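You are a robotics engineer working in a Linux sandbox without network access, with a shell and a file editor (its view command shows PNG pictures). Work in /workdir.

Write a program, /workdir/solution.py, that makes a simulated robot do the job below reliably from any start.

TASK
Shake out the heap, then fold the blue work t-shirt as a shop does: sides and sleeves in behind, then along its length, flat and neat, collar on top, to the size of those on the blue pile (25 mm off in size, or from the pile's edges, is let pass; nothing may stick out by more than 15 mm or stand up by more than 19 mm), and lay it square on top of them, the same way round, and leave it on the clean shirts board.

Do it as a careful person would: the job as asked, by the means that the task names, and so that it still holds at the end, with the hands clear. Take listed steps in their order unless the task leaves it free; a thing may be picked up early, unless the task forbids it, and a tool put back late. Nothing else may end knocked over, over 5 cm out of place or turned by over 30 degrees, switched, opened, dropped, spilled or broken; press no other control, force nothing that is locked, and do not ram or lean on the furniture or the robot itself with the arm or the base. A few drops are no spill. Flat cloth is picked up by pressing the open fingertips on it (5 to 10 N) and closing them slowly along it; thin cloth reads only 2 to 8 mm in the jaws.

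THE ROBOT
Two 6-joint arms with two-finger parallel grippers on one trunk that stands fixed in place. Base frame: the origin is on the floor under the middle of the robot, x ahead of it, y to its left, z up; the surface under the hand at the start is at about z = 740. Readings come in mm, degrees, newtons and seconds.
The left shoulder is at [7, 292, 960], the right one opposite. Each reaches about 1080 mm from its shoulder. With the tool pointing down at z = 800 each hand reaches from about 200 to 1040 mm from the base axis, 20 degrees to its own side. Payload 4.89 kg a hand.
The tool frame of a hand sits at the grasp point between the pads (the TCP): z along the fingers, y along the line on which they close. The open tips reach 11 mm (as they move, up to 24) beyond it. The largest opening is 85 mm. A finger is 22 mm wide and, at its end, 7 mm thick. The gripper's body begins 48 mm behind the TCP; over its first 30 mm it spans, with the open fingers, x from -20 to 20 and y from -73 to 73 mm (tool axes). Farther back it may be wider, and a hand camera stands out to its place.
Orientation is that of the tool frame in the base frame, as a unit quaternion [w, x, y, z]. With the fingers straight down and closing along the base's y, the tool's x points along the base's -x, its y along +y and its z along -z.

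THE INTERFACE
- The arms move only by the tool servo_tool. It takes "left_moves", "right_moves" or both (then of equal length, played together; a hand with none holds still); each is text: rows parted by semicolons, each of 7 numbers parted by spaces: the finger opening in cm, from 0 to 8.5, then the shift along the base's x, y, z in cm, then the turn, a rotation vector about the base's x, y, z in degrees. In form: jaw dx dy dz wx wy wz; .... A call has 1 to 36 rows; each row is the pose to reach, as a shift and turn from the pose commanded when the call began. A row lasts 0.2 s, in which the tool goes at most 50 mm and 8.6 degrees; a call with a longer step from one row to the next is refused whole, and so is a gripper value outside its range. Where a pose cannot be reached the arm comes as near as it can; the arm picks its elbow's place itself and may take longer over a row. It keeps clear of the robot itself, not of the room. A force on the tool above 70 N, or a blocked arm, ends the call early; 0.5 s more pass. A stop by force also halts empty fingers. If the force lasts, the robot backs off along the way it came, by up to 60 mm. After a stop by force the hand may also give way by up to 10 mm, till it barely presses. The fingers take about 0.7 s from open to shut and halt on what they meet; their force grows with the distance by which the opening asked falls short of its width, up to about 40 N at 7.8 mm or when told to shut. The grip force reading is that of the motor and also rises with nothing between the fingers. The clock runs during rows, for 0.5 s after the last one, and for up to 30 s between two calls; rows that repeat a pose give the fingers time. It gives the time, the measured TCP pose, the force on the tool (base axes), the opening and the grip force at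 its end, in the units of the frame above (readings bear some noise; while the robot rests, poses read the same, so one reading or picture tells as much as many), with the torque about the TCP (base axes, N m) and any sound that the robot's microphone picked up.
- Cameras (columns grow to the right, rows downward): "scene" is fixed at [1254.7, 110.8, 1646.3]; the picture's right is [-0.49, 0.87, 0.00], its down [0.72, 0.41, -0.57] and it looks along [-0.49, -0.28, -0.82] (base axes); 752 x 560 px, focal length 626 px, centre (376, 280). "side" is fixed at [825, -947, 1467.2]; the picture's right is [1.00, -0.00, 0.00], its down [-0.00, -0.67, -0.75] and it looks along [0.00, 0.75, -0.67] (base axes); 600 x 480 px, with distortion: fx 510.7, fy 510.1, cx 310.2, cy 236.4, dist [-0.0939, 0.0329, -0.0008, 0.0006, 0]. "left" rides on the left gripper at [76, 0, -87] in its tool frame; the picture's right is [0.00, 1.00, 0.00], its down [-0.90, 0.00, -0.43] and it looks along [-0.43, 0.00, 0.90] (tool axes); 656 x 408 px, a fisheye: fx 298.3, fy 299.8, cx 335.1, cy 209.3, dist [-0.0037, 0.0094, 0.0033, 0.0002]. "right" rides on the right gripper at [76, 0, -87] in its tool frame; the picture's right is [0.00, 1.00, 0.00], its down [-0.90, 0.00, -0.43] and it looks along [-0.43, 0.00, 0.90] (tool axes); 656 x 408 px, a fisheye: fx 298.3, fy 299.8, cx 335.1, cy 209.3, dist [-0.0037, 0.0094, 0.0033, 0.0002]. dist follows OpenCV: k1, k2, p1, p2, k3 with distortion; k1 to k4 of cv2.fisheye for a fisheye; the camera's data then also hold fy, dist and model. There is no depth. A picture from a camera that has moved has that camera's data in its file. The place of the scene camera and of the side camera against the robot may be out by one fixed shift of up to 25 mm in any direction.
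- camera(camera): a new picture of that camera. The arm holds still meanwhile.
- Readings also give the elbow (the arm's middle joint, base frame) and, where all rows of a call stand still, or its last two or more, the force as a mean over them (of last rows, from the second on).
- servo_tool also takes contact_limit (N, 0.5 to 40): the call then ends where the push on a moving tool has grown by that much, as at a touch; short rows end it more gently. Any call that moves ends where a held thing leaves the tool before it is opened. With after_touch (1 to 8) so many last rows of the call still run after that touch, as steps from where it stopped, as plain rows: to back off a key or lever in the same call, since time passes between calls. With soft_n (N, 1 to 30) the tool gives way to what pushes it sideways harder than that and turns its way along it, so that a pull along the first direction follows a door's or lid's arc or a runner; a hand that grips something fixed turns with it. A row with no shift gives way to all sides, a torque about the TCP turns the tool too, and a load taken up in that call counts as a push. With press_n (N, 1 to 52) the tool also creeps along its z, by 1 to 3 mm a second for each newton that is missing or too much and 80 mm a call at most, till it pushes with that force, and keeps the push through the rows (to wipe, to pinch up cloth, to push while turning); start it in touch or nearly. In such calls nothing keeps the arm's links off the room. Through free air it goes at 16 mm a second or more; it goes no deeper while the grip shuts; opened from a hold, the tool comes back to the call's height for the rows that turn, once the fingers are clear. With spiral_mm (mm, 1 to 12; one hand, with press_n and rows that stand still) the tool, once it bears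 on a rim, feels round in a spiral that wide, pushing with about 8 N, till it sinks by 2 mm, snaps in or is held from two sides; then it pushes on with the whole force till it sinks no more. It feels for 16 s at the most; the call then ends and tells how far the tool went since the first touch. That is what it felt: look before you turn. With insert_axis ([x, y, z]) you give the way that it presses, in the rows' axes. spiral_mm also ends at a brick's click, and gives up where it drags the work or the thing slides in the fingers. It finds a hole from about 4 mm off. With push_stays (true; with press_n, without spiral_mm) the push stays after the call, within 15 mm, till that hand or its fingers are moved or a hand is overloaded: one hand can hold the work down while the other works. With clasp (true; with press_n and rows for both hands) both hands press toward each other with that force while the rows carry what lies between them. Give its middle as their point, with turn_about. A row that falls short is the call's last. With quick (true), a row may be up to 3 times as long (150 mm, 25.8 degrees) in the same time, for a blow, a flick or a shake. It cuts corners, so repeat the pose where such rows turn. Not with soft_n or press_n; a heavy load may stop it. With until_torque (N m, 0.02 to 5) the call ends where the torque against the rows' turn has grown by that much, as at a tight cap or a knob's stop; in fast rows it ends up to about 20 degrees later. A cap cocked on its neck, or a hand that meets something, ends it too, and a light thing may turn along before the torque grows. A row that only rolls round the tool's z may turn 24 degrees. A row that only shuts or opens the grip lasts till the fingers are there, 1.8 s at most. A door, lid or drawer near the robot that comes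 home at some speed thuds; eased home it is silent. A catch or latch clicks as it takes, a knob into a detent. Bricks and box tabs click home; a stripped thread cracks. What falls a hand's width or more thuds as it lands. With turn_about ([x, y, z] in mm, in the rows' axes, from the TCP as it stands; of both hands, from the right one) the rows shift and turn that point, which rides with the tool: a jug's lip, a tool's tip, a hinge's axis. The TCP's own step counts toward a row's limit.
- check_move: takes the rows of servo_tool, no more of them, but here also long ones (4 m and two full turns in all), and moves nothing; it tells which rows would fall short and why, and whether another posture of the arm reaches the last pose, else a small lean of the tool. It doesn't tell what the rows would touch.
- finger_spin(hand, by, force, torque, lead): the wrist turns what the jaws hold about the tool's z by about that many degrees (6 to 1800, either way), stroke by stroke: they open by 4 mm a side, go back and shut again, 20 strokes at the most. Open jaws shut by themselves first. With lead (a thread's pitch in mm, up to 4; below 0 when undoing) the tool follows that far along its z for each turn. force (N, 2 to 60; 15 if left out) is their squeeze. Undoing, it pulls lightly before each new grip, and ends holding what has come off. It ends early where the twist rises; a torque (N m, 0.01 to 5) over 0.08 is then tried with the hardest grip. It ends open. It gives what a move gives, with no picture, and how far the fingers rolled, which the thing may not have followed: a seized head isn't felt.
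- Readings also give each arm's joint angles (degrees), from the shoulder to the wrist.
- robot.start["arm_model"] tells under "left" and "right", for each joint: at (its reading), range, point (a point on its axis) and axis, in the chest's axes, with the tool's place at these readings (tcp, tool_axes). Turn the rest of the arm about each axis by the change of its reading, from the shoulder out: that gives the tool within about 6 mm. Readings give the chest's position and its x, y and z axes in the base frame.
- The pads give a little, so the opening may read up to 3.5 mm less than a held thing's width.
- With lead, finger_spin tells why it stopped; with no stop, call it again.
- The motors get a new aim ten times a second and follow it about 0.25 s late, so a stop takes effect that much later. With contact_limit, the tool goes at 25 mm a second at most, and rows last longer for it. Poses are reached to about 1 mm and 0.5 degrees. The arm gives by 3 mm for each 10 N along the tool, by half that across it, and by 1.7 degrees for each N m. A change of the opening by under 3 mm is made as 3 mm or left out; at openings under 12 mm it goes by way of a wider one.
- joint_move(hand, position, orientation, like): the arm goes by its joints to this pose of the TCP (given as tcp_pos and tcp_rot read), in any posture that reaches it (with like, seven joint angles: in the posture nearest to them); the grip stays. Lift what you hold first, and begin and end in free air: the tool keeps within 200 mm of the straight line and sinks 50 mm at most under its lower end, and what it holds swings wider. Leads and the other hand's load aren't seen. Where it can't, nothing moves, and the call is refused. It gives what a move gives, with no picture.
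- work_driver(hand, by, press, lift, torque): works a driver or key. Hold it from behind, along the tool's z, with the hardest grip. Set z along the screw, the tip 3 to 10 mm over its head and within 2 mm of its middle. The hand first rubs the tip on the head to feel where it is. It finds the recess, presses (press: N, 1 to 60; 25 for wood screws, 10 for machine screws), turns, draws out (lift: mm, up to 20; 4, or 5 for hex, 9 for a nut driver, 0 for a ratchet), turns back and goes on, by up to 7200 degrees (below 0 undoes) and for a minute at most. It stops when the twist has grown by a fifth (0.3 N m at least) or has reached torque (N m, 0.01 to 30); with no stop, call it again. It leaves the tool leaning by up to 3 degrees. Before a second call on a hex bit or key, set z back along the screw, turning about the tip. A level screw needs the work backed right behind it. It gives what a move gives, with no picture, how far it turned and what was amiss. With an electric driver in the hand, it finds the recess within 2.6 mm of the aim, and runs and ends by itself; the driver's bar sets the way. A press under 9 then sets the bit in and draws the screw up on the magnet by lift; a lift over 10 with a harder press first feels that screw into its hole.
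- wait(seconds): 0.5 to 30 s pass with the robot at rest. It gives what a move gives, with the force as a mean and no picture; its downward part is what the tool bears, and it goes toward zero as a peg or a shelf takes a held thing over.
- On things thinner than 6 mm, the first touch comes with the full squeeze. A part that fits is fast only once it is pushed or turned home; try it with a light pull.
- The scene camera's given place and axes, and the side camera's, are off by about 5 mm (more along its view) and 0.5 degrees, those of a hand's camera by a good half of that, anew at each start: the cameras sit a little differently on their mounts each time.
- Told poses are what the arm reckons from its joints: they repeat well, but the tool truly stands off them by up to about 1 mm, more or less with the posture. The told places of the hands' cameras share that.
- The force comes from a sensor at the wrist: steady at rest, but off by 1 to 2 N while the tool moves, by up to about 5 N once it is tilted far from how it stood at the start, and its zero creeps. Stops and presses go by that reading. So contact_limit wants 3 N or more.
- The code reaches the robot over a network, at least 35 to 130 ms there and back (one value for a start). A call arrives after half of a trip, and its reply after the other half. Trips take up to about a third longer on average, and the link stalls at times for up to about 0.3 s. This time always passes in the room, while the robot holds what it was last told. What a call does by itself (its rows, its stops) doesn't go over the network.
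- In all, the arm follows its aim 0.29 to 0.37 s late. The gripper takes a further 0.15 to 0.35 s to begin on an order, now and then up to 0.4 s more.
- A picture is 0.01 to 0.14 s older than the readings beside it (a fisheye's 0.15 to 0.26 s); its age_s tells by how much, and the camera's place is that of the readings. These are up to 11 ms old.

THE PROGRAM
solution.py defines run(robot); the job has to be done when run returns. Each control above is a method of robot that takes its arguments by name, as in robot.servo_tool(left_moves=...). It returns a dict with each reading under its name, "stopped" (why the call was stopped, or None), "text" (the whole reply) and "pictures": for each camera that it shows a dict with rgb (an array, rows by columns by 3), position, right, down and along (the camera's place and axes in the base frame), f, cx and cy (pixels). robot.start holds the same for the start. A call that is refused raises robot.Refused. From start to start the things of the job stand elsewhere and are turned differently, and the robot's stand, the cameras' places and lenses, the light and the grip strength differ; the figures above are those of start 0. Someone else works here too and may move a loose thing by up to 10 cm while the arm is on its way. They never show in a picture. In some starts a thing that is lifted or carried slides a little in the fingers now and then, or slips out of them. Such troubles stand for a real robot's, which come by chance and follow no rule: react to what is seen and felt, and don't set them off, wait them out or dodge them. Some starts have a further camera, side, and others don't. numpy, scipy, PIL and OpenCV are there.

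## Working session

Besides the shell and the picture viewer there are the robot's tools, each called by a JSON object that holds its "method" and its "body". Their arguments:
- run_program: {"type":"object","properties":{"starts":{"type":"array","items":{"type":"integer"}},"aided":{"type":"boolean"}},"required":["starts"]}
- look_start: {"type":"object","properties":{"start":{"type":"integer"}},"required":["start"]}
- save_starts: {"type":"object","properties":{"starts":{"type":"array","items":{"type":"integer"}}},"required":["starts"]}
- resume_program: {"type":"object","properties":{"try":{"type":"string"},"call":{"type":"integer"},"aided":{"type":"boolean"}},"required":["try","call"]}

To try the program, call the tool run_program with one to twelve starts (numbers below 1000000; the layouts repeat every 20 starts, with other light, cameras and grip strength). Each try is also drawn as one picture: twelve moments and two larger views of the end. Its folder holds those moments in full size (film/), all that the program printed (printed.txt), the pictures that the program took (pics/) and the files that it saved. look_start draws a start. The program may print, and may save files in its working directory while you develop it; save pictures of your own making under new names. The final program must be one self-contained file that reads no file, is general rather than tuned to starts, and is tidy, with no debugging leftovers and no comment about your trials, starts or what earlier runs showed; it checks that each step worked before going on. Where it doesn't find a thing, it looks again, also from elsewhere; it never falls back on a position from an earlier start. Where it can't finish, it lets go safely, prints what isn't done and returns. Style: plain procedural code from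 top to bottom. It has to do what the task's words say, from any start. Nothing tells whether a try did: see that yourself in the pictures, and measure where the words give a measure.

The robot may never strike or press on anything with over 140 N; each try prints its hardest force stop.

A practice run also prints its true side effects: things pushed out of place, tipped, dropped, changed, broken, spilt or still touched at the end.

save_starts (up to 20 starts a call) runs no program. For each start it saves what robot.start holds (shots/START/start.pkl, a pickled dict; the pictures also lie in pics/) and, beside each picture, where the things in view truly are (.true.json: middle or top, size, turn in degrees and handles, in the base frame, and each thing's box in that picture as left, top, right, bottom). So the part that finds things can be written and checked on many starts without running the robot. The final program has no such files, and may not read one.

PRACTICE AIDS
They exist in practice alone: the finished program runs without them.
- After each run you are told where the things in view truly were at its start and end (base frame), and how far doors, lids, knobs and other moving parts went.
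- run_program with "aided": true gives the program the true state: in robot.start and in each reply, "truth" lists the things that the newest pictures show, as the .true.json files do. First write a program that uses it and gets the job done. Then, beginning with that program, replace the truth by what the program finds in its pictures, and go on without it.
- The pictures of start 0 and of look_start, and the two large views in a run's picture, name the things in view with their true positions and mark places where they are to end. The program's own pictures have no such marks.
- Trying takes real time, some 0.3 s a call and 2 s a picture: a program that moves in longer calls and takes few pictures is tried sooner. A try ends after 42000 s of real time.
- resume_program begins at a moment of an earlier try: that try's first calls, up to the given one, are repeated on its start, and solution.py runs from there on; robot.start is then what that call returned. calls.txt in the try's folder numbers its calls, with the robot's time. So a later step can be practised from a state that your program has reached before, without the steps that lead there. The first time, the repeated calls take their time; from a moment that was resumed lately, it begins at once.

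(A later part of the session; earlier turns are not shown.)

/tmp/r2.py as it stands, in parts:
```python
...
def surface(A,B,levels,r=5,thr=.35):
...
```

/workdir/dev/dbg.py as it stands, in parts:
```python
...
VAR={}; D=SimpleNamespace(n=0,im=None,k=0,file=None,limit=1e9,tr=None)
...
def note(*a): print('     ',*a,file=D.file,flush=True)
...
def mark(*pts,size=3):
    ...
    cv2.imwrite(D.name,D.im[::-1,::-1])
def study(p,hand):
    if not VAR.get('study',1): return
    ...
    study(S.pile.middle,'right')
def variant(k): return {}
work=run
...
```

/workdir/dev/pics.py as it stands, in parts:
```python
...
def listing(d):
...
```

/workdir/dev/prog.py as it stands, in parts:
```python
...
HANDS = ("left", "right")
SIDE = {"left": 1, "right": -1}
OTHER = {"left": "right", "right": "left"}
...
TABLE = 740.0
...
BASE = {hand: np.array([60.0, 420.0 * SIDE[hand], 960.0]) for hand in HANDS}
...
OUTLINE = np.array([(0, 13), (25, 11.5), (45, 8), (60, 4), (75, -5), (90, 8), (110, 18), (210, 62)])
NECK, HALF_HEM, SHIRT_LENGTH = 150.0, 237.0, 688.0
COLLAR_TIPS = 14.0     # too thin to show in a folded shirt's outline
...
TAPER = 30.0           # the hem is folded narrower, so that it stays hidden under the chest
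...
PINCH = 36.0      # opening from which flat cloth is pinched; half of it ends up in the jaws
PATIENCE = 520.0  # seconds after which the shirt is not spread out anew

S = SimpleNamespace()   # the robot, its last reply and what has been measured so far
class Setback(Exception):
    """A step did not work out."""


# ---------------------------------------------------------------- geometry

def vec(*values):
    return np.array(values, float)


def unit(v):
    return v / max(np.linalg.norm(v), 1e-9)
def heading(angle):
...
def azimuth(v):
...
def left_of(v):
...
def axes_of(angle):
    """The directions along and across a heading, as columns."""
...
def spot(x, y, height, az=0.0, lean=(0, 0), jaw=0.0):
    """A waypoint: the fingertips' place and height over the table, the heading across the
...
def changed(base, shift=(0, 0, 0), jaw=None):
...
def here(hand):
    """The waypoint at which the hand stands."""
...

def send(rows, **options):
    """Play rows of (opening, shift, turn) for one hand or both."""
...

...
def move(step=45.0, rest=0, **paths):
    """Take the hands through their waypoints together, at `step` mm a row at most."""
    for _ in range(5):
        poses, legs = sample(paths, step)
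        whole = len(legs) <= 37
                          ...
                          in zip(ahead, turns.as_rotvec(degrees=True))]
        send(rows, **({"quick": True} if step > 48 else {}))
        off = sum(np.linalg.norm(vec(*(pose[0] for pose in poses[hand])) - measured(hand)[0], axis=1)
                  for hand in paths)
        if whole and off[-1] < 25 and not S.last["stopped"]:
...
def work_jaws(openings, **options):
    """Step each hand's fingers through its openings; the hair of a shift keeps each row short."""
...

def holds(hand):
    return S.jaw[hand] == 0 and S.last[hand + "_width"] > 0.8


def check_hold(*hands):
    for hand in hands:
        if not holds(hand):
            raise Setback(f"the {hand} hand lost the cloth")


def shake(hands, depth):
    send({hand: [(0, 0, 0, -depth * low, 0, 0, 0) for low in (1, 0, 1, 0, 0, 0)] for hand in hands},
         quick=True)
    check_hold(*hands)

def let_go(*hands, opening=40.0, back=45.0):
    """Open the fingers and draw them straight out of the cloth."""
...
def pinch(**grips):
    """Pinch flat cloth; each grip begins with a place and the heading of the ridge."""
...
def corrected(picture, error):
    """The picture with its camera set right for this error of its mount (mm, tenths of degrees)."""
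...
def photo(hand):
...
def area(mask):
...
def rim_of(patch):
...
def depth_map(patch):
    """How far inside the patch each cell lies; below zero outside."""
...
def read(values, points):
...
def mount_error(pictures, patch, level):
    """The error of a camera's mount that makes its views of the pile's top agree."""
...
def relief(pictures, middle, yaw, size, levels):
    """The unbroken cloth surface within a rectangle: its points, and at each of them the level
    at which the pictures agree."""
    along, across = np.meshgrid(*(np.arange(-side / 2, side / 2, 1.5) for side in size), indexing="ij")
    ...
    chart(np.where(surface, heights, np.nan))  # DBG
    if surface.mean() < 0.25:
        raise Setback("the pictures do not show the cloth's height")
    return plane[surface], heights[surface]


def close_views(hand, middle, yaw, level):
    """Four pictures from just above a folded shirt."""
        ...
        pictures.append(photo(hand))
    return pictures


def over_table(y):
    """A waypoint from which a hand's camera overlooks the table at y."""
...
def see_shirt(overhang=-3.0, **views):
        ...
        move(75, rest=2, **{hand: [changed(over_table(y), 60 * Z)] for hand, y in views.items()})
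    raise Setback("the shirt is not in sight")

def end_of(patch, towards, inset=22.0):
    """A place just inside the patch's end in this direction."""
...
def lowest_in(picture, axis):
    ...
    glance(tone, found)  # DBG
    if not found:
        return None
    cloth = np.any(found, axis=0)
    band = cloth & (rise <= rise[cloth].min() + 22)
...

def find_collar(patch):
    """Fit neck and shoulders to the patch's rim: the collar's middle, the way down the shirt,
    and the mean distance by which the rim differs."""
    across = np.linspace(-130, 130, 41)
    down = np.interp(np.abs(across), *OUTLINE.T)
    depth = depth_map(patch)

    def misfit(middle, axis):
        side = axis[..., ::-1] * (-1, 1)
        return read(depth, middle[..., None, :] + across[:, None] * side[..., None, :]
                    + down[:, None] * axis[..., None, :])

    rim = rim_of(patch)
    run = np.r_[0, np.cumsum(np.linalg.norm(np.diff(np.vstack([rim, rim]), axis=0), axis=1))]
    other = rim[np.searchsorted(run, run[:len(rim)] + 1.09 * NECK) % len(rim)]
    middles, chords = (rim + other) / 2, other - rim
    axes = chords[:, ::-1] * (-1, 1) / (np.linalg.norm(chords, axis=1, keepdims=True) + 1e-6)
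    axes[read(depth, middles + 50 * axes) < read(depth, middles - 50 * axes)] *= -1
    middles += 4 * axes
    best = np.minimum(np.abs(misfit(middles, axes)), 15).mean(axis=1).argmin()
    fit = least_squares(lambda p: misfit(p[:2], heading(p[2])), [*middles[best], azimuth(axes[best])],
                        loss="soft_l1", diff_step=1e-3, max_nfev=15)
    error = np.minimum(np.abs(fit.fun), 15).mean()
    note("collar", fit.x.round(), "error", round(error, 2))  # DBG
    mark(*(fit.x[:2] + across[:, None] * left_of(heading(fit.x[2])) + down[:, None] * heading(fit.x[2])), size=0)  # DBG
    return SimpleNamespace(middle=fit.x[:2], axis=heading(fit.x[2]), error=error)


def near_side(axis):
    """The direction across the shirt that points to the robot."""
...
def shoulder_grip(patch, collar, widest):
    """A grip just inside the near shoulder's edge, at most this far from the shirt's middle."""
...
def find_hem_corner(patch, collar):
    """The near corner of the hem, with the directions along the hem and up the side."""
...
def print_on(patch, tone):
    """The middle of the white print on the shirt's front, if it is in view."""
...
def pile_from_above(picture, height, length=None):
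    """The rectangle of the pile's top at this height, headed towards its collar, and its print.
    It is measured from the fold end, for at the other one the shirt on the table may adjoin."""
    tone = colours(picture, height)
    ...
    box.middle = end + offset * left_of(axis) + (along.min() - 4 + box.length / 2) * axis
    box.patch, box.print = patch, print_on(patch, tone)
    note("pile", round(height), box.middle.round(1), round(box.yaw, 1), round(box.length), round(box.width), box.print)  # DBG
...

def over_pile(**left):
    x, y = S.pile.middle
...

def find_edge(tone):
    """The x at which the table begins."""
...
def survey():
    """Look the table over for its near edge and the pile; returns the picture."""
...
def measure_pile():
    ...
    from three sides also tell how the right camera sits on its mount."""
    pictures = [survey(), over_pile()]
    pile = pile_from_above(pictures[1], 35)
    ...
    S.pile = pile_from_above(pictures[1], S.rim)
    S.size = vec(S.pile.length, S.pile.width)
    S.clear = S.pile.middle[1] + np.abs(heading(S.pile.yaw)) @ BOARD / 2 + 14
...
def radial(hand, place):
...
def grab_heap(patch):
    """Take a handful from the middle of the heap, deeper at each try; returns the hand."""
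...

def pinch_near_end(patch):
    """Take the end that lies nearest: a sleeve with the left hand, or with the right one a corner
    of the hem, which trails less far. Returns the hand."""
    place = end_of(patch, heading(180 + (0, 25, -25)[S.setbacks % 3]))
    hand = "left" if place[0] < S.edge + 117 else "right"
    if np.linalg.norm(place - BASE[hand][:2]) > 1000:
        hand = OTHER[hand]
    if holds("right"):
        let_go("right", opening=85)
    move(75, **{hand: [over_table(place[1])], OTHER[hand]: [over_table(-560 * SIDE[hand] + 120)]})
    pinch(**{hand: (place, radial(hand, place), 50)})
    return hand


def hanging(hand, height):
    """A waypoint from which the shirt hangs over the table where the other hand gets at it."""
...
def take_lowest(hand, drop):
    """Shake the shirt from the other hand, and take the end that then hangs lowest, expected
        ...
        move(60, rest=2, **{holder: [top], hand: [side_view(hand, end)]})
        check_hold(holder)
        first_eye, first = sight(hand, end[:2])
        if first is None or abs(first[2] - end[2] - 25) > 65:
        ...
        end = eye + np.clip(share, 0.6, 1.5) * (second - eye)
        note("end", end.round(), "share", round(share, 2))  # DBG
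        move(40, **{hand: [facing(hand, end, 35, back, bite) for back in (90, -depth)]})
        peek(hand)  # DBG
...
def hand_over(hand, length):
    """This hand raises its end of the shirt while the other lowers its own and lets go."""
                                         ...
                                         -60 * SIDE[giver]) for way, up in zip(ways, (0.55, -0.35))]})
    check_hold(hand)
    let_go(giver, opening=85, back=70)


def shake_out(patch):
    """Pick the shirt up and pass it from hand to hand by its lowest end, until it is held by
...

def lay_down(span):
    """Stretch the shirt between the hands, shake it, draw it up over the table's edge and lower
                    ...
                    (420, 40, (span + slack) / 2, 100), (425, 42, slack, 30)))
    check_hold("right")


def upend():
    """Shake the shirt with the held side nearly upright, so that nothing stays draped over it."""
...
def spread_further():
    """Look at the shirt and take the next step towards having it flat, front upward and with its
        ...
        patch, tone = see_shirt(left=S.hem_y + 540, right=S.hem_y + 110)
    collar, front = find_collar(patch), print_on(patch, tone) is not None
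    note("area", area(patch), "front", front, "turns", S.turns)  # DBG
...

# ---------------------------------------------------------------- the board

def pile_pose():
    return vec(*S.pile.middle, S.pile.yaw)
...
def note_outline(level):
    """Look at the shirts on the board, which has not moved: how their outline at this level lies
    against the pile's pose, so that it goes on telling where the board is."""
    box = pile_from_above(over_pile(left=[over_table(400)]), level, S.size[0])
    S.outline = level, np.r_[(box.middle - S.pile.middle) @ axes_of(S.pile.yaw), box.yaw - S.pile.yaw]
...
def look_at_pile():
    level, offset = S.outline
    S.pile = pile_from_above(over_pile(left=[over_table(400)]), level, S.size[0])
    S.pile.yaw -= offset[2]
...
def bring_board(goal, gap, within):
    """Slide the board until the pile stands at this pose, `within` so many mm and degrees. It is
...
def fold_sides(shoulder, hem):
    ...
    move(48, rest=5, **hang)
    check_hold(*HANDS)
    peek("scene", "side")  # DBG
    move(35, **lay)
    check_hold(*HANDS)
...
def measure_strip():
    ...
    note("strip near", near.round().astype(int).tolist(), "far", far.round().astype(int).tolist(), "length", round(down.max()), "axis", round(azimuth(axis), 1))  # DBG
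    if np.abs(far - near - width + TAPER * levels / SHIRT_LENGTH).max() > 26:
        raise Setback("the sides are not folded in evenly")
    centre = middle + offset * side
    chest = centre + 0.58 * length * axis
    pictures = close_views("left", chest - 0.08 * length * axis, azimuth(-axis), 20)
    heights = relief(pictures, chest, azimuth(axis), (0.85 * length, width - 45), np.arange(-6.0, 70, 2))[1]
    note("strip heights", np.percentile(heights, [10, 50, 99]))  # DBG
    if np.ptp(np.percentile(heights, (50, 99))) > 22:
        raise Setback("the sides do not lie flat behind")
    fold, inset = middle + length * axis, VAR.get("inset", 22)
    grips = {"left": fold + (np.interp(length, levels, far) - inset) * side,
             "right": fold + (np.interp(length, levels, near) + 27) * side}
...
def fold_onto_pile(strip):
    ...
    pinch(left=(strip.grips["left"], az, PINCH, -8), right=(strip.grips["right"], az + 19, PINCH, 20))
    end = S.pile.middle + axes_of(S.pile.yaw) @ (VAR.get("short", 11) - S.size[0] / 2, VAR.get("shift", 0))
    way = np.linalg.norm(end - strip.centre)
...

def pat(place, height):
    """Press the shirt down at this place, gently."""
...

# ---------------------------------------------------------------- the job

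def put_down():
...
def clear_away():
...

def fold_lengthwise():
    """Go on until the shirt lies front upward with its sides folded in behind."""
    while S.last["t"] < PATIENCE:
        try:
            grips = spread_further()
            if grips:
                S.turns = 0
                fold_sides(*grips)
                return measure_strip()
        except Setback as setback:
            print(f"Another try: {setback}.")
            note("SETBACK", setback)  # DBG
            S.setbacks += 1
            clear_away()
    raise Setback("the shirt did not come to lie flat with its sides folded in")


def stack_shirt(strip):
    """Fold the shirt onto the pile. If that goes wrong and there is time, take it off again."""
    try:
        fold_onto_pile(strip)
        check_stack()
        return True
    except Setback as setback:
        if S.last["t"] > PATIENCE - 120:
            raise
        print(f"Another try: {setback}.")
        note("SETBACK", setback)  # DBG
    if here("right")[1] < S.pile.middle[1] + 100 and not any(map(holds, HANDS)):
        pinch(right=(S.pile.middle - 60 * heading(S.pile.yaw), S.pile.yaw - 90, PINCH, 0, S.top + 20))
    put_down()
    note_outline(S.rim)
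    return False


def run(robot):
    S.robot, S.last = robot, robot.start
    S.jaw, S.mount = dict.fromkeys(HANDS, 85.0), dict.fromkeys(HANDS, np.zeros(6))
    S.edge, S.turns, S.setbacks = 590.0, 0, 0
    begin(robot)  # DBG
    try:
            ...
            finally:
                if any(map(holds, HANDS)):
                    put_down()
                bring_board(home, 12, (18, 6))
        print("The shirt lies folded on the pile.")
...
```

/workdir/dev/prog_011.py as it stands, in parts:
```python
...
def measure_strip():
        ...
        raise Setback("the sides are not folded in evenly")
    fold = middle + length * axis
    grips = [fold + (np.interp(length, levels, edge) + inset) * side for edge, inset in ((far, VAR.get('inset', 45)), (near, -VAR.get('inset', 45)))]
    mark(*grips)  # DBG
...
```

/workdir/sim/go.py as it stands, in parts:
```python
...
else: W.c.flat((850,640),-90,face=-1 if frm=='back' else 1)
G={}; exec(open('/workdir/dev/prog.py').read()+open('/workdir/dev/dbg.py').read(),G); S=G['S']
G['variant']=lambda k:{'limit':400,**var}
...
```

```bash
cd /workdir; grep -hE 'shift_board|nudge_board|clasp|pat>' runs/015_*/log.txt | grep -oE ' w[0-9.]+ ' | sort | uniq -c | sort -k1,1nr | head -20; python3 - <<'E'
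s=open('/workdir/dev/prog.py').read()
def rep(a,b,n=1):
    global s
    assert s.count(a)==n,(a,s.count(a)); s=s.replace(a,b)
def between(a,b,new):
    global s
    i=s.index(a); j=s.index(b,i); s=s[:i]+new+s[j:]

rep('PATIENCE = 520.0','PATIENCE = 720.0')
rep('''    """A step did not work out."""
''','''    """A step did not work out."""


class Slip(Setback):
    """A hand has lost the cloth."""


class Unseen(Setback):
    """The pictures do not show what is looked for."""
''')

# holding is checked by every move
between('def holds(hand):','def shake(hands','')
rep('''def send(rows, **options):''','''def holds(hand):
    return S.jaw[hand] == 0 and S.last[hand + "_width"] > 0.8


def check_hold(hands):
    for hand in hands:
        if not holds(hand):
            raise Slip(f"the {hand} hand lost the cloth")


def send(rows, **options):''')
rep('''at `step` mm a row at most."""
    for _ in range(5):''','''at `step` mm a row at most."""
    carrying = [hand for hand, path in paths.items() if holds(hand) and not any(way[6] for way in path)]
    for _ in range(5):''')
rep('''        send(rows, **({"quick": True} if step > 48 else {}))
''','''        send(rows, **({"quick": True} if step > 48 else {}))
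        check_hold(carrying)
''')
rep('''         quick=True)
    check_hold(*hands)''','''         quick=True)
    check_hold(hands)''')
rep('''        check_hold(holder)
''','')
rep('''    check_hold(hand)
    let_go(giver''','''    let_go(giver''')
rep('''    check_hold("right")
''','')
rep('''    check_hold(*HANDS)
''','',3)

# relief and close views
rep('''    at which the pictures agree."""''','''    at which the pictures agree. None if they agree on too little of it."""''')
rep('''    if surface.mean() < 0.25:
        raise Setback("the pictures do not show the cloth's height")
    return plane[surface], heights[surface]''','''    return (plane[surface], heights[surface]) if surface.mean() > 0.25 else None''')
between('def close_views(','def over_table(','''def close_views(hand, middle, yaw, height):
    """Four pictures from this height above a folded shirt."""
    ahead = -SIDE[hand] * heading(yaw)
    pictures = []
    for along, across in ((15, -55), (15, 55), (-125, 55), (-125, -55)):
        place = middle + along * ahead + across * left_of(ahead)
        move(75, rest=2, **{hand: [spot(*place, height, azimuth(ahead), jaw=85)]})
        pictures.append(photo(hand))
    return pictures


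def see_relief(hand, middle, yaw, size, levels):
    """Measure a folded shirt's surface, from nearer by if the first pictures do not show it."""
    for height in (210, 170):
        found = relief(close_views(hand, middle, yaw, levels.mean() + height), middle, yaw, size, levels)
        if found:
            return found
    raise Unseen("the pictures do not show the cloth's height")


''')
rep('''raise Setback("the shirt is not in sight")''','''raise Unseen("the shirt is not in sight")''')

between('def find_collar(patch):','def near_side(axis):','''def find_collar(patch):
    """Fit neck and shoulders to the left end of the patch's rim: the collar's middle and the way
    down the shirt. None if they fit no better than they would a straight edge."""
    across = np.linspace(-130, 130, 41)
    shape = np.c_[np.interp(np.abs(across), *OUTLINE.T), across]
    depth, rim = depth_map(patch), rim_of(patch)

    def misfit(middle, angle):
        return read(depth, middle[..., None, :] + shape @ axes_of(angle).T)

    def error(middle, angle):
        return np.minimum(np.abs(misfit(middle, angle)), 15).mean(axis=-1) + 15 * (middle[..., 1] < S.hem_y + 400)

    guesses = []
    for angle in range(-150, -27, 3):
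        middles = np.vstack([rim - dip * heading(angle) for dip in (11, 14)])
        errors = error(middles, angle)
        guesses.append((errors.min(), *middles[errors.argmin()], angle))
    fits = [least_squares(lambda p: misfit(p[:2], p[2]), guess[1:], loss="soft_l1", diff_step=1e-3, max_nfev=15).x
            for guess in sorted(guesses)[:12]]
    fit = min(fits, key=lambda p: error(p[:2], p[2]))
    note("collar", fit.round(), "error", round(error(fit[:2], fit[2]), 2))  # DBG
    mark(*(fit[:2] + shape @ axes_of(fit[2]).T), size=0)  # DBG
    if error(fit[:2], fit[2]) > 3.2 or heading(fit[2])[1] > -0.4:
        return None
    return SimpleNamespace(middle=fit[:2], axis=heading(fit[2]))


''')

# the pile
rep('''    It is measured from the fold end, for at the other one the shirt on the table may adjoin."""''','''    It is measured from the fold end, for at the other one the shirt on the table may adjoin."""''')
rep('''    if not found:
        raise Setback("the pile is not in sight")
    patch = found[0]''','''    if not found:
        return None
    patch = found[0]''')
rep('''    box.patch, box.print = patch, print_on(patch, tone)''','''    box.picture, box.patch, box.print = picture, patch, print_on(patch, tone)''')
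between('def over_pile(**left):','def find_edge(','''def see_pile(height, length=None):
    """Look down on the pile, if need be from a second place, and return its rectangle."""
    x, y = S.pile.middle
    for back, up in ((0, 0), (50, 70)):
        move(75, rest=2, left=[over_table(400)], right=[spot(min(x - 20, 900) - back, y - 45, 410 + up, 90, jaw=85)])
        box = pile_from_above(photo("right"), height, length)
        if box:
            return box
    raise Unseen("the pile is not in sight")


''')
rep('''            return picture
    raise Setback("the pile is not in sight")''','''            return picture
    raise Unseen("the pile is not in sight")''')
between('''    pictures = [survey(), over_pile()]''','''    S.size = vec(''','''    overview = survey()
    pile = see_pile(35)
    pictures = [pile.picture, overview] + close_views("right", pile.middle, pile.yaw, 260)
    S.mount["right"] = mount_error(pictures[:2] + pictures[4:], pile.patch, 40)
    pictures = [corrected(picture, S.mount["right"]) for picture in pictures]
    region = pile.middle, pile.yaw, (240, 180), np.arange(0.0, 120, 2)
    level = np.median((relief(pictures[2:], *region) or see_relief("right", *region))[1])
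    S.rim, S.top = level - 7, level + 8
    S.pile = pile_from_above(pictures[0], S.rim) or see_pile(S.rim)
''')
rep('''box = pile_from_above(over_pile(left=[over_table(400)]), level, S.size[0])''','''box = see_pile(level, S.size[0])''')
rep('''S.pile = pile_from_above(over_pile(left=[over_table(400)]), level, S.size[0])''','''S.pile = see_pile(level, S.size[0])''')

# shaking out
between('def pinch_near_end(','def hanging(','''def pinch_near_end(patch):
    """Take the end that lies nearest: a corner of the hem with the right hand, or with the left
    one a sleeve, which lies further from where the hem was laid down. Returns the hand."""
    place = end_of(patch, heading(180 + (0, 25, -25)[S.setbacks % 3]))
    hand = "left" if np.linalg.norm(place - (S.edge + 467, S.hem_y)) > HALF_HEM * 2 + 10 else "right"
    if np.linalg.norm(place - BASE[hand][:2]) > 1030:
        hand = OTHER[hand]
    if holds("right"):
        let_go("right", opening=85)
    move(75, **{hand: [over_table(place[1])], OTHER[hand]: [over_table(-560 * SIDE[hand] + 120)]})
    pinch(**{hand: (place, radial(hand, place), 50)})
    return hand


''')
rep('''        note("end", end.round(), "share", round(share, 2))  # DBG
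''','''        end[2] = max(end[2], TABLE + 140)
        note("end", end.round(), "share", round(share, 2))  # DBG
''')
between('def shake_out(patch):','def lay_down(span):','')
rep('''def upend():''','''def shake_out(holder, drop):
    """Lift the shirt, which will hang about `drop` long, and pass it from hand to hand by its
    lowest end until it is held by opposite corners. Lay it down so; the right hand keeps hold."""
    S.looks = 0
    move(70, **{hand: [changed(here(hand), 220 * (here(hand)[2] < 200) * Z)] for hand in HANDS})
    for _ in range(4):
        length = take_lowest(OTHER[holder], drop)
        note("length", round(length))  # DBG
        if length > 630 and drop == DIAGONAL:
            lay_down(min(length - 25, 700))
            let_go("left")
            return
        holder, drop = OTHER[holder], DIAGONAL
        hand_over(holder, length)
    raise Setback("the shirt did not come loose")


def upend():''')
rep('''NECK, HALF_HEM, SHIRT_LENGTH = 150.0, 237.0, 688.0''','''HALF_HEM, SHIRT_LENGTH, DIAGONAL = 237.0, 688.0, 740.0''')
between('''    collar, front = find_collar(patch), print_on''','''

# ---------------------------------------------------------------- the board''','''    S.looks += 1
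    front = print_on(patch, tone) is not None
    collar = area(patch) > 195000 and S.looks < 8 and find_collar(patch)
    note("area", area(patch), "front", front, "looks", S.looks)  # DBG
    shoulder = collar and shoulder_grip(patch, collar, 190)
    corner = shoulder and not holds("right") and find_hem_corner(patch, collar)
    # It lies without twists only once it has been laid down from two flat pinches.
    if corner and front and S.looks > 2 and corner.flaw < 30 and area(patch) > 262000:
        half = S.size[1] / 2
        hem = corner.place + (HALF_HEM - half + TAPER / 2) * corner.hem + 18 * corner.side
        return shoulder_grip(patch, collar, half + 8) or shoulder, (hem, azimuth(left_of(corner.hem)))
    if shoulder and holds("right"):
        pinch(left=shoulder)
        if not front:
            upend()
        lay_down(580)
        let_go(*HANDS)
    elif corner:
        hem = np.maximum(corner.seen + 20 * (corner.hem + corner.side), (S.edge + 22, -np.inf))
        pinch(left=shoulder, right=(hem, 90))
        lay_down(np.clip(np.linalg.norm(hem - shoulder[0]) + 14, 585, 630))
        let_go(*HANDS)
    elif holds("right") or area(patch) > 120000:
        shake_out(pinch_near_end(patch), DIAGONAL)
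    else:
        shake_out(grab_heap(patch), 470)
    return None
''')

# the strip
between('''    chest = centre + 0.58 * length * axis''','''    note("strip heights"''','''    heights = see_relief("left", centre + 0.55 * length * axis, azimuth(-axis), (0.85 * length, width - 45),
                         np.arange(-6.0, 70, 2))[1]
''')
rep('''    fold, inset = middle + length * axis, VAR.get("inset", 22)
    grips = {"left": fold + (np.interp(length, levels, far) - inset) * side,''','''    fold = middle + length * axis
    grips = {"left": fold + (np.interp(length, levels, far) - 22) * side,''')

between('''    end = S.pile.middle + axes_of(S.pile.yaw) @ (VAR''','''    peek("scene", "side")  # DBG
    let_go(*HANDS, opening=30)''','''    end = S.pile.middle + axes_of(S.pile.yaw) @ (13 - S.size[0] / 2, -4)
    way = np.linalg.norm(end - strip.centre)
    paths = {hand: [] for hand in HANDS}
    for gone, height, toe, dodge in ((10, 40, 1, 3), (90, 115, 1, 22), (250, 120, 0.8, 16),
                                     (way - 180, S.top + 180, 0.3, 15), (way - 85, S.top + 90, 0, 14),
                                     (way - 45, S.top + 50, 0, 14), (way, S.top + 26, 0, 14)):
        share = gone / way
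        angle = share * (S.pile.yaw - 91 - az)
        for hand, twist, lean in (("left", 0, -8 * toe * heading(az)),
                                  ("right", 19, 10 * toe * heading(az) - dodge * strip.axis)):
            arm = axes_of(angle) @ (strip.grips[hand] - strip.centre)
            place = strip.centre + share * (end - strip.centre) + arm
            paths[hand].append(spot(*place, height, az + twist + angle, lean))
    move(35, **paths)
''')

between('def pat(place, height):','# ---------------------------------------------------------------- the job','''def pat(points, heights):
    """Press the stacked shirt down where it stands highest, gently."""
    axes = axes_of(S.pile.yaw)
    high = (points[heights > heights.max() - 3] - S.pile.middle) @ axes
    peak = high[np.linalg.norm(high - np.median(high, axis=0), axis=1).argmin()]
    place = S.pile.middle + axes @ np.clip(peak, 30 - S.size / 2, S.size / 2 - 30)
    note("pat", peak.round())  # DBG
    move(70, right=[spot(*place, heights.max() + up, S.pile.yaw, jaw=24) for up in (94, 10)])
    send({"right": [(24, 0, 0, -down, 0, 0, 0) for down in (25, 50)]}, contact_limit=7)
    move(right=[changed(here("right"), 70 * Z)])


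def check_stack():
    """Pat down what stands up, and measure the shirt against the pile under it."""
    pile = S.pile
    for pats in range(4):
        points, heights = see_relief("right", pile.middle, pile.yaw, S.size + 80, S.rim + np.arange(0.0, 90, 2))
        note("stack heights", np.percentile(heights, [10, 50, 90, 99, 100]), "rim", S.rim)  # DBG
        level = np.median(heights)
        if pats == 3 or heights.max() - min(level, S.top + 20) < 12.5:
            break
        pat(points, heights)
    peek("scene")  # DBG
    stack = note_outline(level - 10)
    rim = (rim_of(stack.patch) - pile.middle) @ axes_of(pile.yaw)
    note("own", [[0]], "rim", rim.min(axis=0).round(), rim.max(axis=0).round(), "outline", S.outline[1].round(1))  # DBG
    fault("stack")  # DBG
    if level < S.rim + 17 or stack.print is None or (stack.print - pile.middle) @ heading(pile.yaw) > 0:
        raise Setback("the shirt does not lie on the pile with its front up")
    if heights.max() - level > 19:
        raise Setback("the shirt does not lie flat")
    if np.max(np.abs(rim) - S.size / 2) > 22:
        raise Setback("the shirt does not lie square on the pile")


''')

between('def fold_lengthwise():','def run(robot):','''def fold_lengthwise():
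    """Go on until the shirt lies front upward with its sides folded in behind. When it slips out
    of one hand, it is shaken out anew from the other."""
    holders = []
    while S.last["t"] < PATIENCE:
        try:
            if holders:
                shake_out(holders.pop(), DIAGONAL)
            grips = spread_further()
            if grips:
                fold_sides(*grips)
                return measure_strip()
        except Setback as setback:
            print(f"Another try: {setback}.")
            note("SETBACK", setback)  # DBG
            S.setbacks += 1
            holders = [hand for hand in HANDS if holds(hand) and isinstance(setback, Slip)]
            if not holders:
                clear_away()
    raise Setback("the shirt did not come to lie flat with its sides folded in")


def stack_shirt(strip):
    """Fold the shirt onto the pile. If that goes wrong and there is time, take it off again."""
    on_pile = False
    try:
        fold_onto_pile(strip)
        on_pile = True
        check_stack()
        return True
    except Setback as setback:
        if isinstance(setback, Unseen) or S.last["t"] > PATIENCE - 250:
            raise
        print(f"Another try: {setback}.")
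        note("SETBACK", setback)  # DBG
    if on_pile:
        pinch(right=(S.pile.middle - 60 * heading(S.pile.yaw), S.pile.yaw - 90, PINCH, 0, S.top + 20))
    put_down()
    S.outline = S.rim, np.zeros(3)
    look_at_pile()
    return False


''')
rep('S.edge, S.turns, S.setbacks = 590.0, 0, 0','S.edge, S.looks, S.setbacks = 590.0, 0, 0')
rep('''                if any(map(holds, HANDS)):
                    put_down()
                bring_board(home''','''                if any(map(holds, HANDS)):
                    clear_away()
                bring_board(home''')
rep('''    if np.abs(far - near - width''','''    fault("strip")  # DBG
    if np.abs(far - near - width''')
open('/workdir/dev/prog.py','w').write(s)
E
grep -n 'VAR\|NECK\|S.turns\|over_pile' dev/prog.py
```

```text
    542  w0.0 
     30  w85.1 
     19  w85.2 
      8  w84.8 
      6  w39.9 
      6  w85.0 
      6  w85.3 
      4  w24.0 
      4  w40.4 
      4  w50.0 
      3  w84.7 
      3  w84.9 
      3  w9.6 
      2  w24.3 
      2  w24.4 
      2  w40.3 
      1  w10.1 
      1  w10.3 
      1  w10.5 
      1  w39.5 
1218:            VAR['real'] = VAR.get('real', 1e9) + 1800  # DBG
```

```bash
cd /workdir; python3 - <<'E'
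s=open('/workdir/dev/prog.py').read()
def rep(a,b,n=1):
    global s
    assert s.count(a)==n,(a,s.count(a)); s=s.replace(a,b)
rep('''[hand for hand, path in paths.items() if holds(hand) and not any(way[6] for way in path)]''','''[hand for hand in HANDS if holds(hand) and not any(way[6] for way in paths.get(hand, ()))]''')
rep('0.55 * length * axis','0.57 * length * axis')
open('/workdir/dev/prog.py','w').write(s)
d=open('/workdir/dev/dbg.py').read()
d=d[:d.index('def study(')]+'''def fault(name):
    if VAR.get('fault')==name: VAR.pop('fault'); raise Setback('forced '+name)
D.shakes=0; plain_shake=shake
def shake(hands,depth):
    D.shakes+=1
    for h in VAR.get('drop',{}).get(D.shakes,()): work_jaws({h:[60]*6}); work_jaws({h:[0]*5})
    plain_shake(hands,depth)
'''+d[d.index('def variant(k)'):]
open('/workdir/dev/dbg.py','w').write(d)
E
(TAG=p timeout 560 python3 -u sim/go.py 3 a heap0 "dict(limit=600,drop={4:['left']})" > /tmp/p.out 2>&1 &  TAG=q timeout 560 python3 -u sim/go.py 6 a back "dict(limit=600,fault='stack')" > /tmp/q.out 2>&1; wait); cat /tmp/p.out /tmp/q.out; for t in p_start3 q_start6; do grep -E 'collar \[|area |length |SETBACK|NOT DONE|Error|hem corner|g span|strip h|stack h|own|^      end' /tmp/w/$t/log.txt | cut -c1-150; tail -1 /tmp/w/$t/log.txt | cut -c1-200; done
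```

```text
Another try: the shirt did not come loose.
Another try: the shirt did not come loose.
clasp gaps [18.2, 13.8]
clasp gaps [19.2, 12.8]
WARN call 85 of 13 rows {('right', 'arms1-4'): (20, 9)} {'left': [876.0, 336.0, 768.0], 'right': [637.0, 363.0, 769.0]}
WARN call 88 of 27 rows {('right', 'arms1-4'): (28, 0)} {'left': [781.0, -337.0, 833.0], 'right': [564.0, -322.0, 837.0]}
Another try: forced stack.
clasp gaps [31.9, 24.1]
clasp gaps [28.6, 27.4]
WARN call 172 of 4 rows {('left', 'reach'): (848, 3)} {'left': [645.0, 102.0, 1362.0]}
Another try: the shirt did not come loose.
      area 52425.0 front False looks 1
      end [642. -83. 985.] share 0.96
      length 484
      end [635.  72. 995.] share 0.93
      length 652
 41 [   81s t=48.6] shake_out>lay_down>move {'quick': True} l:[585,537,590,-90,0,0] F[0.0,-1.0,-0.9] w3.0 g38 r:[585,-90,590,90,2,1] F[-0.0,1.0,-0.8] 
 42 [   85s t=50.3] lay_down>shake>shake {'quick': True} l:[585,537,590,-90,0,0] F[0.0,-0.9,-0.9] w3.0 g38 r:[585,-90,590,90,2,1] F[-0.0,0.9,-0.8] w3.
 43 [   95s t=55.4] shake_out>lay_down>move  l:[1010,537,30,-90,10,1] F[0.0,-0.1,-0.2] w3.0 g38 r:[1052,-90,30,90,32,11] F[-0.0,0.1,-0.1] w3.0 g38
      area 143437.5 front False looks 1
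      end [ 607. -131. 1061.] share 1.05
      length 589
      end [ 662.   81. 1105.] share 0.96
      length 544
      end [ 647. -131. 1062.] share 1.07
      length 587
      end [ 667.  112. 1055.] share 1.04
      length 594
      SETBACK the shirt did not come loose
103 [  288s t=141.7] clear_away>put_down>move {'quick': True} l:[605,560,440,0,20,0] F[0.0,-0.0,-0.0] w85.0 g0 r:[645,-100,640,45,15,8] F[-0.0,-0.2,-1
104 [  303s t=145.6] clear_away>put_down>move {'quick': True} l:[605,560,440,0,20,0] F[0.0,-0.0,-0.0] w85.0 g0 r:[805,230,120,45,15,13] F[0.1,0.0,-0.2
105 [  310s t=146.9] clear_away>put_down>let_go  l:[605,560,440,0,20,0] F[0.0,0.0,0.0] w85.0 g0 r:[787,215,186,45,15,13] F[0.0,0.0,0.0] w85.0 g0
106 [  319s t=149.4] clear_away>put_down>move {'quick': True} l:[605,560,440,0,20,0] F[0.0,0.0,0.0] w85.0 g0 r:[605,-240,440,0,20,0] F[0.0,0.0,0.0] w8
      area 46812.5 front False looks 1
      end [ 608.  105. 1003.] share 1.0
      length 445
      end [ 663.  -34. 1131.] share 0.83
      length 521
      end [ 638.   84. 1139.] share 0.96
      length 509
      end [ 632.  -94. 1152.] share 0.98
      length 496
      SETBACK the shirt did not come loose
167 [  536s t=228.7] clear_away>put_down>move {'quick': True} l:[645,100,640,-45,15,-8] F[-0.0,0.2,-1.6] w3.0 g38 r:[605,-440,440,0,20,0] F[-0.0,0.0,-
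168 [  547s t=232.0] clear_away>put_down>move {'quick': True} l:[805,230,120,-45,0,0] F[0.0,0.0,-0.2] w3.0 g38 r:[605,-440,440,0,20,0] F[-0.0,0.0,-0.0
169 [  553s t=233.3] clear_away>put_down>let_go  l:[805,230,190,-45,0,0] F[0.0,0.0,0.0] w85.0 g0 r:[605,-440,440,0,20,0] F[0.0,0.0,0.0] w85.0 g0
169 [  553s t=233.3] clear_away>put_down>let_go  l:[805,230,190,-45,0,0] F[0.0,0.0,0.0] w85.0 g0 r:[605,-440,440,0,20,0] F[0.0,0.0,0.0] w85.0 g0
      collar [851. 580. -90.] error 0.55
      area 331843.75 front False looks 1
      hem corner [ 615. -108.] [ 615. -108.] hem 0 side 90 from collar 727 flaw 0
 19 [    9s t=21.6] spread_further>lay_down>move {'quick': True} l:[585,520,590,-90,0,0] F[0.0,-0.9,-0.9] w3.0 g38 r:[585,-90,590,90,2,1] F[0.0,0.9,-0
 20 [   11s t=23.3] lay_down>shake>shake {'quick': True} l:[585,520,590,-90,0,0] F[-0.0,-0.9,-1.0] w3.0 g38 r:[585,-90,590,90,2,1] F[-0.0,0.9,-0.7] w3
 21 [   17s t=28.4] spread_further>lay_down>move  l:[1010,520,30,-90,9,1] F[-0.0,-0.5,-0.2] w3.0 g38 r:[1052,-90,30,90,32,11] F[-0.1,0.5,-0.2] w3.0 g3
      collar [846. 581. -90.] error 0.86
      area 302581.25 front True looks 2
      hem corner [ 618. -102.] [ 618. -103.] hem 1 side 90 from collar 721 flaw 3
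 29 [   27s t=41.0] spread_further>lay_down>move {'quick': True} l:[585,513,590,-90,0,0] F[0.0,-0.8,-0.9] w3.0 g38 r:[585,-90,590,90,2,1] F[0.0,0.8,-0
 30 [   30s t=42.7] lay_down>shake>shake {'quick': True} l:[585,513,590,-90,0,0] F[0.0,-0.9,-1.0] w3.0 g38 r:[585,-90,590,90,2,1] F[0.0,0.9,-0.8] w3.0
 31 [   36s t=47.8] spread_further>lay_down>move  l:[1010,513,30,-90,9,1] F[-0.1,-0.4,-0.2] w3.0 g38 r:[1052,-90,30,90,32,11] F[-0.1,0.4,-0.1] w3.0 g3
      collar [844. 578. -90.] error 0.95
      area 302481.25 front False looks 3
      hem corner [ 615. -105.] [ 617. -105.] hem 0 side 92 from collar 720 flaw 4
 39 [   45s t=60.4] spread_further>lay_down>move {'quick': True} l:[585,513,590,-90,0,0] F[-0.0,-0.8,-0.9] w3.0 g38 r:[585,-90,590,90,2,1] F[0.0,0.8,-
 40 [   47s t=62.1] lay_down>shake>shake {'quick': True} l:[585,513,590,-90,0,0] F[-0.0,-0.9,-1.0] w3.0 g38 r:[585,-90,590,90,2,1] F[-0.0,0.9,-0.8] w3
 41 [   53s t=67.2] spread_further>lay_down>move  l:[1010,513,30,-90,9,1] F[-0.1,-0.5,-0.2] w3.0 g38 r:[1052,-90,30,90,32,11] F[-0.1,0.5,-0.2] w3.0 g3
      collar [846. 578. -90.] error 0.69
      area 302450.0 front True looks 4
      hem corner [ 615. -105.] [ 613. -105.] hem 0 side 90 from collar 721 flaw 3
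      g span 613
      strip near [-147, -145, -145, -144, -146, -147, -146, -146, -145, -145, -143, -142, -142, -143, -140, -142, -140, -140, -139, -139, -139, -140, 
      strip heights [ 1.32977295  4.83776855 20.        ]
      stack heights [48.99780273 58.70263672 75.74699707 87.27284424 90.34082031] rim 41.0
      stack heights [48.99780273 58.70263672 75.74699707 87.27284424 90.34082031] rim 41.0
      stack heights [48.99780273 58.70263672 75.74699707 87.27284424 90.34082031] rim 41.0
      stack heights [48.99780273 58.70263672 75.74699707 87.27284424 90.34082031] rim 41.0
      own [[0]] rim [-196. -149.] [181. 167.] outline [-2.5  9.6  1.7]
      SETBACK forced stack
136 [  113s t=188.3] stack_shirt>put_down>move {'quick': True} l:[605,560,440,0,20,0] F[0.0,0.0,0.0] w85.0 g0 r:[687,-209,74,-7,0,0] F[-0.1,0.3,-0.6] 
137 [  130s t=193.4] stack_shirt>put_down>move {'quick': True} l:[605,560,440,0,20,0] F[0.0,0.0,0.0] w85.0 g0 r:[805,230,120,45,15,13] F[0.1,-0.0,-0.3
138 [  134s t=194.7] stack_shirt>put_down>let_go  l:[605,560,440,0,20,0] F[0.0,0.0,0.0] w85.0 g0 r:[787,215,186,45,15,13] F[0.0,0.0,0.0] w85.0 g0
139 [  142s t=197.2] stack_shirt>put_down>move {'quick': True} l:[605,560,440,0,20,0] F[0.0,0.0,0.0] w85.0 g0 r:[605,-240,440,0,20,0] F[0.0,0.0,0.0] w
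      area 34575.0 front True looks 5
      end [ 715.  141. 1143.] share 1.14
      length 321
      end [ 620. -129. 1005.] share 1.05
      length 644
180 [  233s t=257.9] shake_out>lay_down>move {'quick': True} l:[585,529,590,-90,0,0] F[0.1,-1.2,-1.1] w3.0 g38 r:[585,-90,590,90,2,1] F[0.1,1.1,-0.8] 
181 [  236s t=259.6] lay_down>shake>shake {'quick': True} l:[585,529,590,-90,0,0] F[0.0,-0.9,-0.9] w3.0 g38 r:[585,-90,590,90,2,1] F[0.0,1.0,-0.7] w3.
182 [  248s t=264.7] shake_out>lay_down>move  l:[1010,529,30,-90,10,1] F[-0.0,-0.1,-0.1] w3.0 g38 r:[1052,-90,30,90,32,11] F[-0.0,0.3,-0.1] w3.0 g38
      area 131050.0 front False looks 1
      end [ 622. -114. 1057.] share 1.02
      length 591
      end [ 633.  144. 1013.] share 1.09
      length 637
212 [  332s t=310.3] shake_out>lay_down>move {'quick': True} l:[585,522,590,-90,0,0] F[0.0,-1.1,-0.8] w3.0 g38 r:[585,-90,590,90,2,1] F[0.0,1.0,-0.8] 
213 [  335s t=312.0] lay_down>shake>shake {'quick': True} l:[585,522,590,-90,0,0] F[0.0,-1.1,-0.8] w3.0 g38 r:[585,-90,590,90,2,1] F[0.0,1.1,-0.8] w3.
214 [  346s t=317.1] shake_out>lay_down>move  l:[1010,521,30,-90,9,1] F[-0.1,-0.2,-0.1] w3.0 g38 r:[1052,-90,30,90,32,11] F[-0.1,0.2,-0.1] w3.0 g38
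      area 138431.25 front True looks 1
      end [ 620.   85. 1037.] share 0.96
      length 611
      end [ 638. -167. 1051.] share 1.15
      length 602
      end [ 633.  122. 1086.] share 1.05
      length 563
      end [ 646. -100. 1092.] share 1.0
      length 556
      SETBACK the shirt did not come loose
272 [  511s t=400.2] clear_away>put_down>move {'quick': True} l:[645,100,640,-45,15,-8] F[-0.0,-0.1,-1.7] w3.0 g38 r:[605,-440,440,0,20,0] F[0.0,0.0,-
273 [  521s t=403.5] clear_away>put_down>move {'quick': True} l:[805,230,120,-45,0,0] F[0.0,-0.1,-0.2] w3.0 g38 r:[605,-440,440,0,20,0] F[0.0,0.0,-0.0
274 [  526s t=404.8] clear_away>put_down>let_go  l:[805,230,190,-45,0,0] F[0.0,0.0,0.0] w85.0 g0 r:[605,-440,440,0,20,0] F[0.0,0.0,0.0] w85.0 g0
275 [  533s t=406.5] clear_away>put_down>move {'quick': True} l:[605,360,440,0,20,0] F[0.0,0.0,0.0] w85.0 g0 r:[605,-440,440,0,20,0] F[0.0,0.0,0.0] w8
      area 38831.25 front False looks 1
279 [  558s t=411.5] spread_further>grab_heap>move {'quick': True} l:[829,231,75,-14,0,0] F[0.0,0.0,0.0] w40.0 g0 r:[605,-500,440,0,20,0] F[0.0,0.0,0.0] w85.0 g0
```

```bash
cd /workdir; python3 - <<'E'
import sys; sys.path.insert(0,'dev'); from pics import *
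import glob
t=[]
for d in ['015_start266','015_start269','015_start278','015_start268','014_start241','014_start246']:
    L=listing('runs/'+d)
    fs=[f for n,w,f in L if f.endswith('scene.png') and n<58][:3]
    for f in fs:
        im=cv2.imread(f); im=cv2.resize(im,(470,350),interpolation=cv2.INTER_AREA); cv2.putText(im,d[-3:]+' '+f[-13:-10],(3,14),0,.5,(0,0,255),1); t.append(im)
print(len(t))
t=t[:12]
cv2.imwrite('v/a.png',np.vstack([np.hstack(t[i:i+3]) for i in range(0,len(t),3)]))
E
sed -n '/^ 44 /,/^ 60 /p' runs/015_start266/log.txt | cut -c1-200 | grep -v ' P '
```

```text
18
 44 [ 1850s t=78.9] spread_further>see_shirt>move {'quick': True} l:[608,380,440,0,20,0] F[-0.1,-0.6,-0.3] w85.2 g0 r:[1054,-90,30,90,33,11] F[-0.7,1.1,1.5] w2.4 g20
 45 photo left
         T [[688,162,755],[1046,-108,761],[626,113,742],[987,639,744],[764,465,742]] 0.56 798.0 [890, 262, 748] [[1031, 614, 768], [694, 425, 742], [629, 87, 742], [1056, -113, 755]]
      collar [759. 474. -45.] error 1.24
      area 206975.0 front False turns 0
 46 [ 1999s t=81.8] spread_further>pinch>move {'quick': True} l:[676,288,2,-45,0,0] F[-1.0,-0.2,0.3] w36.4 g0 r:[1054,-90,30,90,33,11] F[-0.3,1.1,1.4] w2.4 g21
 47 [ 2109s t=84.2] spread_further>pinch>work_jaws {'press_n': 7} l:[677,288,2,-45,1,0] F[1.3,-0.6,6.5] w11.6 g2 r:[1054,-90,30,90,33,11] F[-0.6,1.1,1.3] w2.4 g21
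 48 [ 2408s t=91.2] fold_lengthwise>spread_further>pinch  l:[676,289,3,-45,0,0] F[-0.2,0.1,0.8] w4.4 g6 r:[1054,-90,30,90,33,11] F[-0.6,0.8,1.2] w2.4 g21
 49 [ 2573s t=95.2] spread_further>upend>move {'quick': True} l:[656,170,879,-45,51,-22] F[0.9,-0.9,-1.4] w4.0 g5 r:[658,-15,340,90,0,60] F[-1.9,0.1,1.0] w2.4 g20
 50 [ 2676s t=98.2] spread_further>upend>shake {'quick': True} l:[657,170,879,-45,52,-22] F[0.3,-1.2,-2.0] w4.0 g5 r:[658,-15,340,90,0,60] F[-1.5,-0.4,1.5] w2.4 g21
 51 photo scene
         T [[604,129,1462],[647,-24,1065],[601,191,1476],[738,195,1094],[663,243,1459]] 0.09 1633.0 [666, 134, 1331] [[640, 262, 1384], [574, 180, 1276], [658, -36, 1094], [747, 172, 1077]]
 52 [ 2800s t=101.1] spread_further>lay_down>move {'quick': True} l:[587,490,591,-90,0,0] F[-0.2,-0.4,-1.4] w4.0 g5 r:[587,-90,590,90,2,1] F[-0.4,1.5,-0.3] w2.4 g21
 53 [ 2888s t=103.5] spread_further>lay_down>shake {'quick': True} l:[587,490,590,-90,0,0] F[-0.9,-1.2,-0.4] w4.0 g5 r:[588,-90,590,90,2,1] F[-0.1,1.9,-0.1] w2.4 g21
 54 photo scene
         T [[545,314,1258],[578,-108,1329],[562,426,1173],[637,382,806],[590,529,1152]] 0.13 1358.0 [592, 273, 1164] [[580, 556, 1228], [578, -108, 1329], [583, -114, 1320], [580, 556, 1228]]
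 55 [ 3106s t=109.1] spread_further>lay_down>move  l:[1012,487,31,-90,9,1] F[-0.1,0.5,0.6] w4.0 g5 r:[1054,-91,30,90,32,11] F[-1.0,1.3,1.1] w2.4 g21
 56 [ 3183s t=111.3] fold_lengthwise>spread_further>let_go  l:[1005,487,75,-90,9,1] F[-0.4,0.2,-0.4] w40.0 g0 r:[1030,-98,67,90,32,11] F[-0.5,1.2,0.9] w40.4 g0
 57 [ 3193s t=114.2] spread_further>see_shirt>move {'quick': True} l:[607,450,440,0,20,0] F[-0.2,-0.5,0.3] w85.2 g0 r:[607,20,440,0,20,0] F[-0.2,0.8,1.2] w84.8 g0
 58 photo left
         T [[1012,314,773],[1052,-106,758],[892,403,752],[561,327,705],[867,521,742]] 0.49 792.0 [905, 263, 749] [[938, 552, 751], [556, 297, 706], [1052, -106, 758], [1049, 477, 750]]
 59 photo right
         T [[1012,314,773],[1052,-106,758],[892,403,752],[561,327,705],[867,521,742]] 0.49 792.0 [905, 263, 749] [[938, 552, 751], [556, 297, 706], [1052, -106, 758], [1049, 477, 750]]
      collar [868. 531. -83.] error 1.29
      area 171431.25 front True turns 1
 60 [ 3202s t=117.7] shake_out>pinch_near_end>move {'quick': True} l:[608,302,440,0,20,0] F[0.8,-0.4,0.0] w85.2 g0 r:[609,-439,439,0,20,0] F[-0.2,0.9,1.4] w84.8 g0
```

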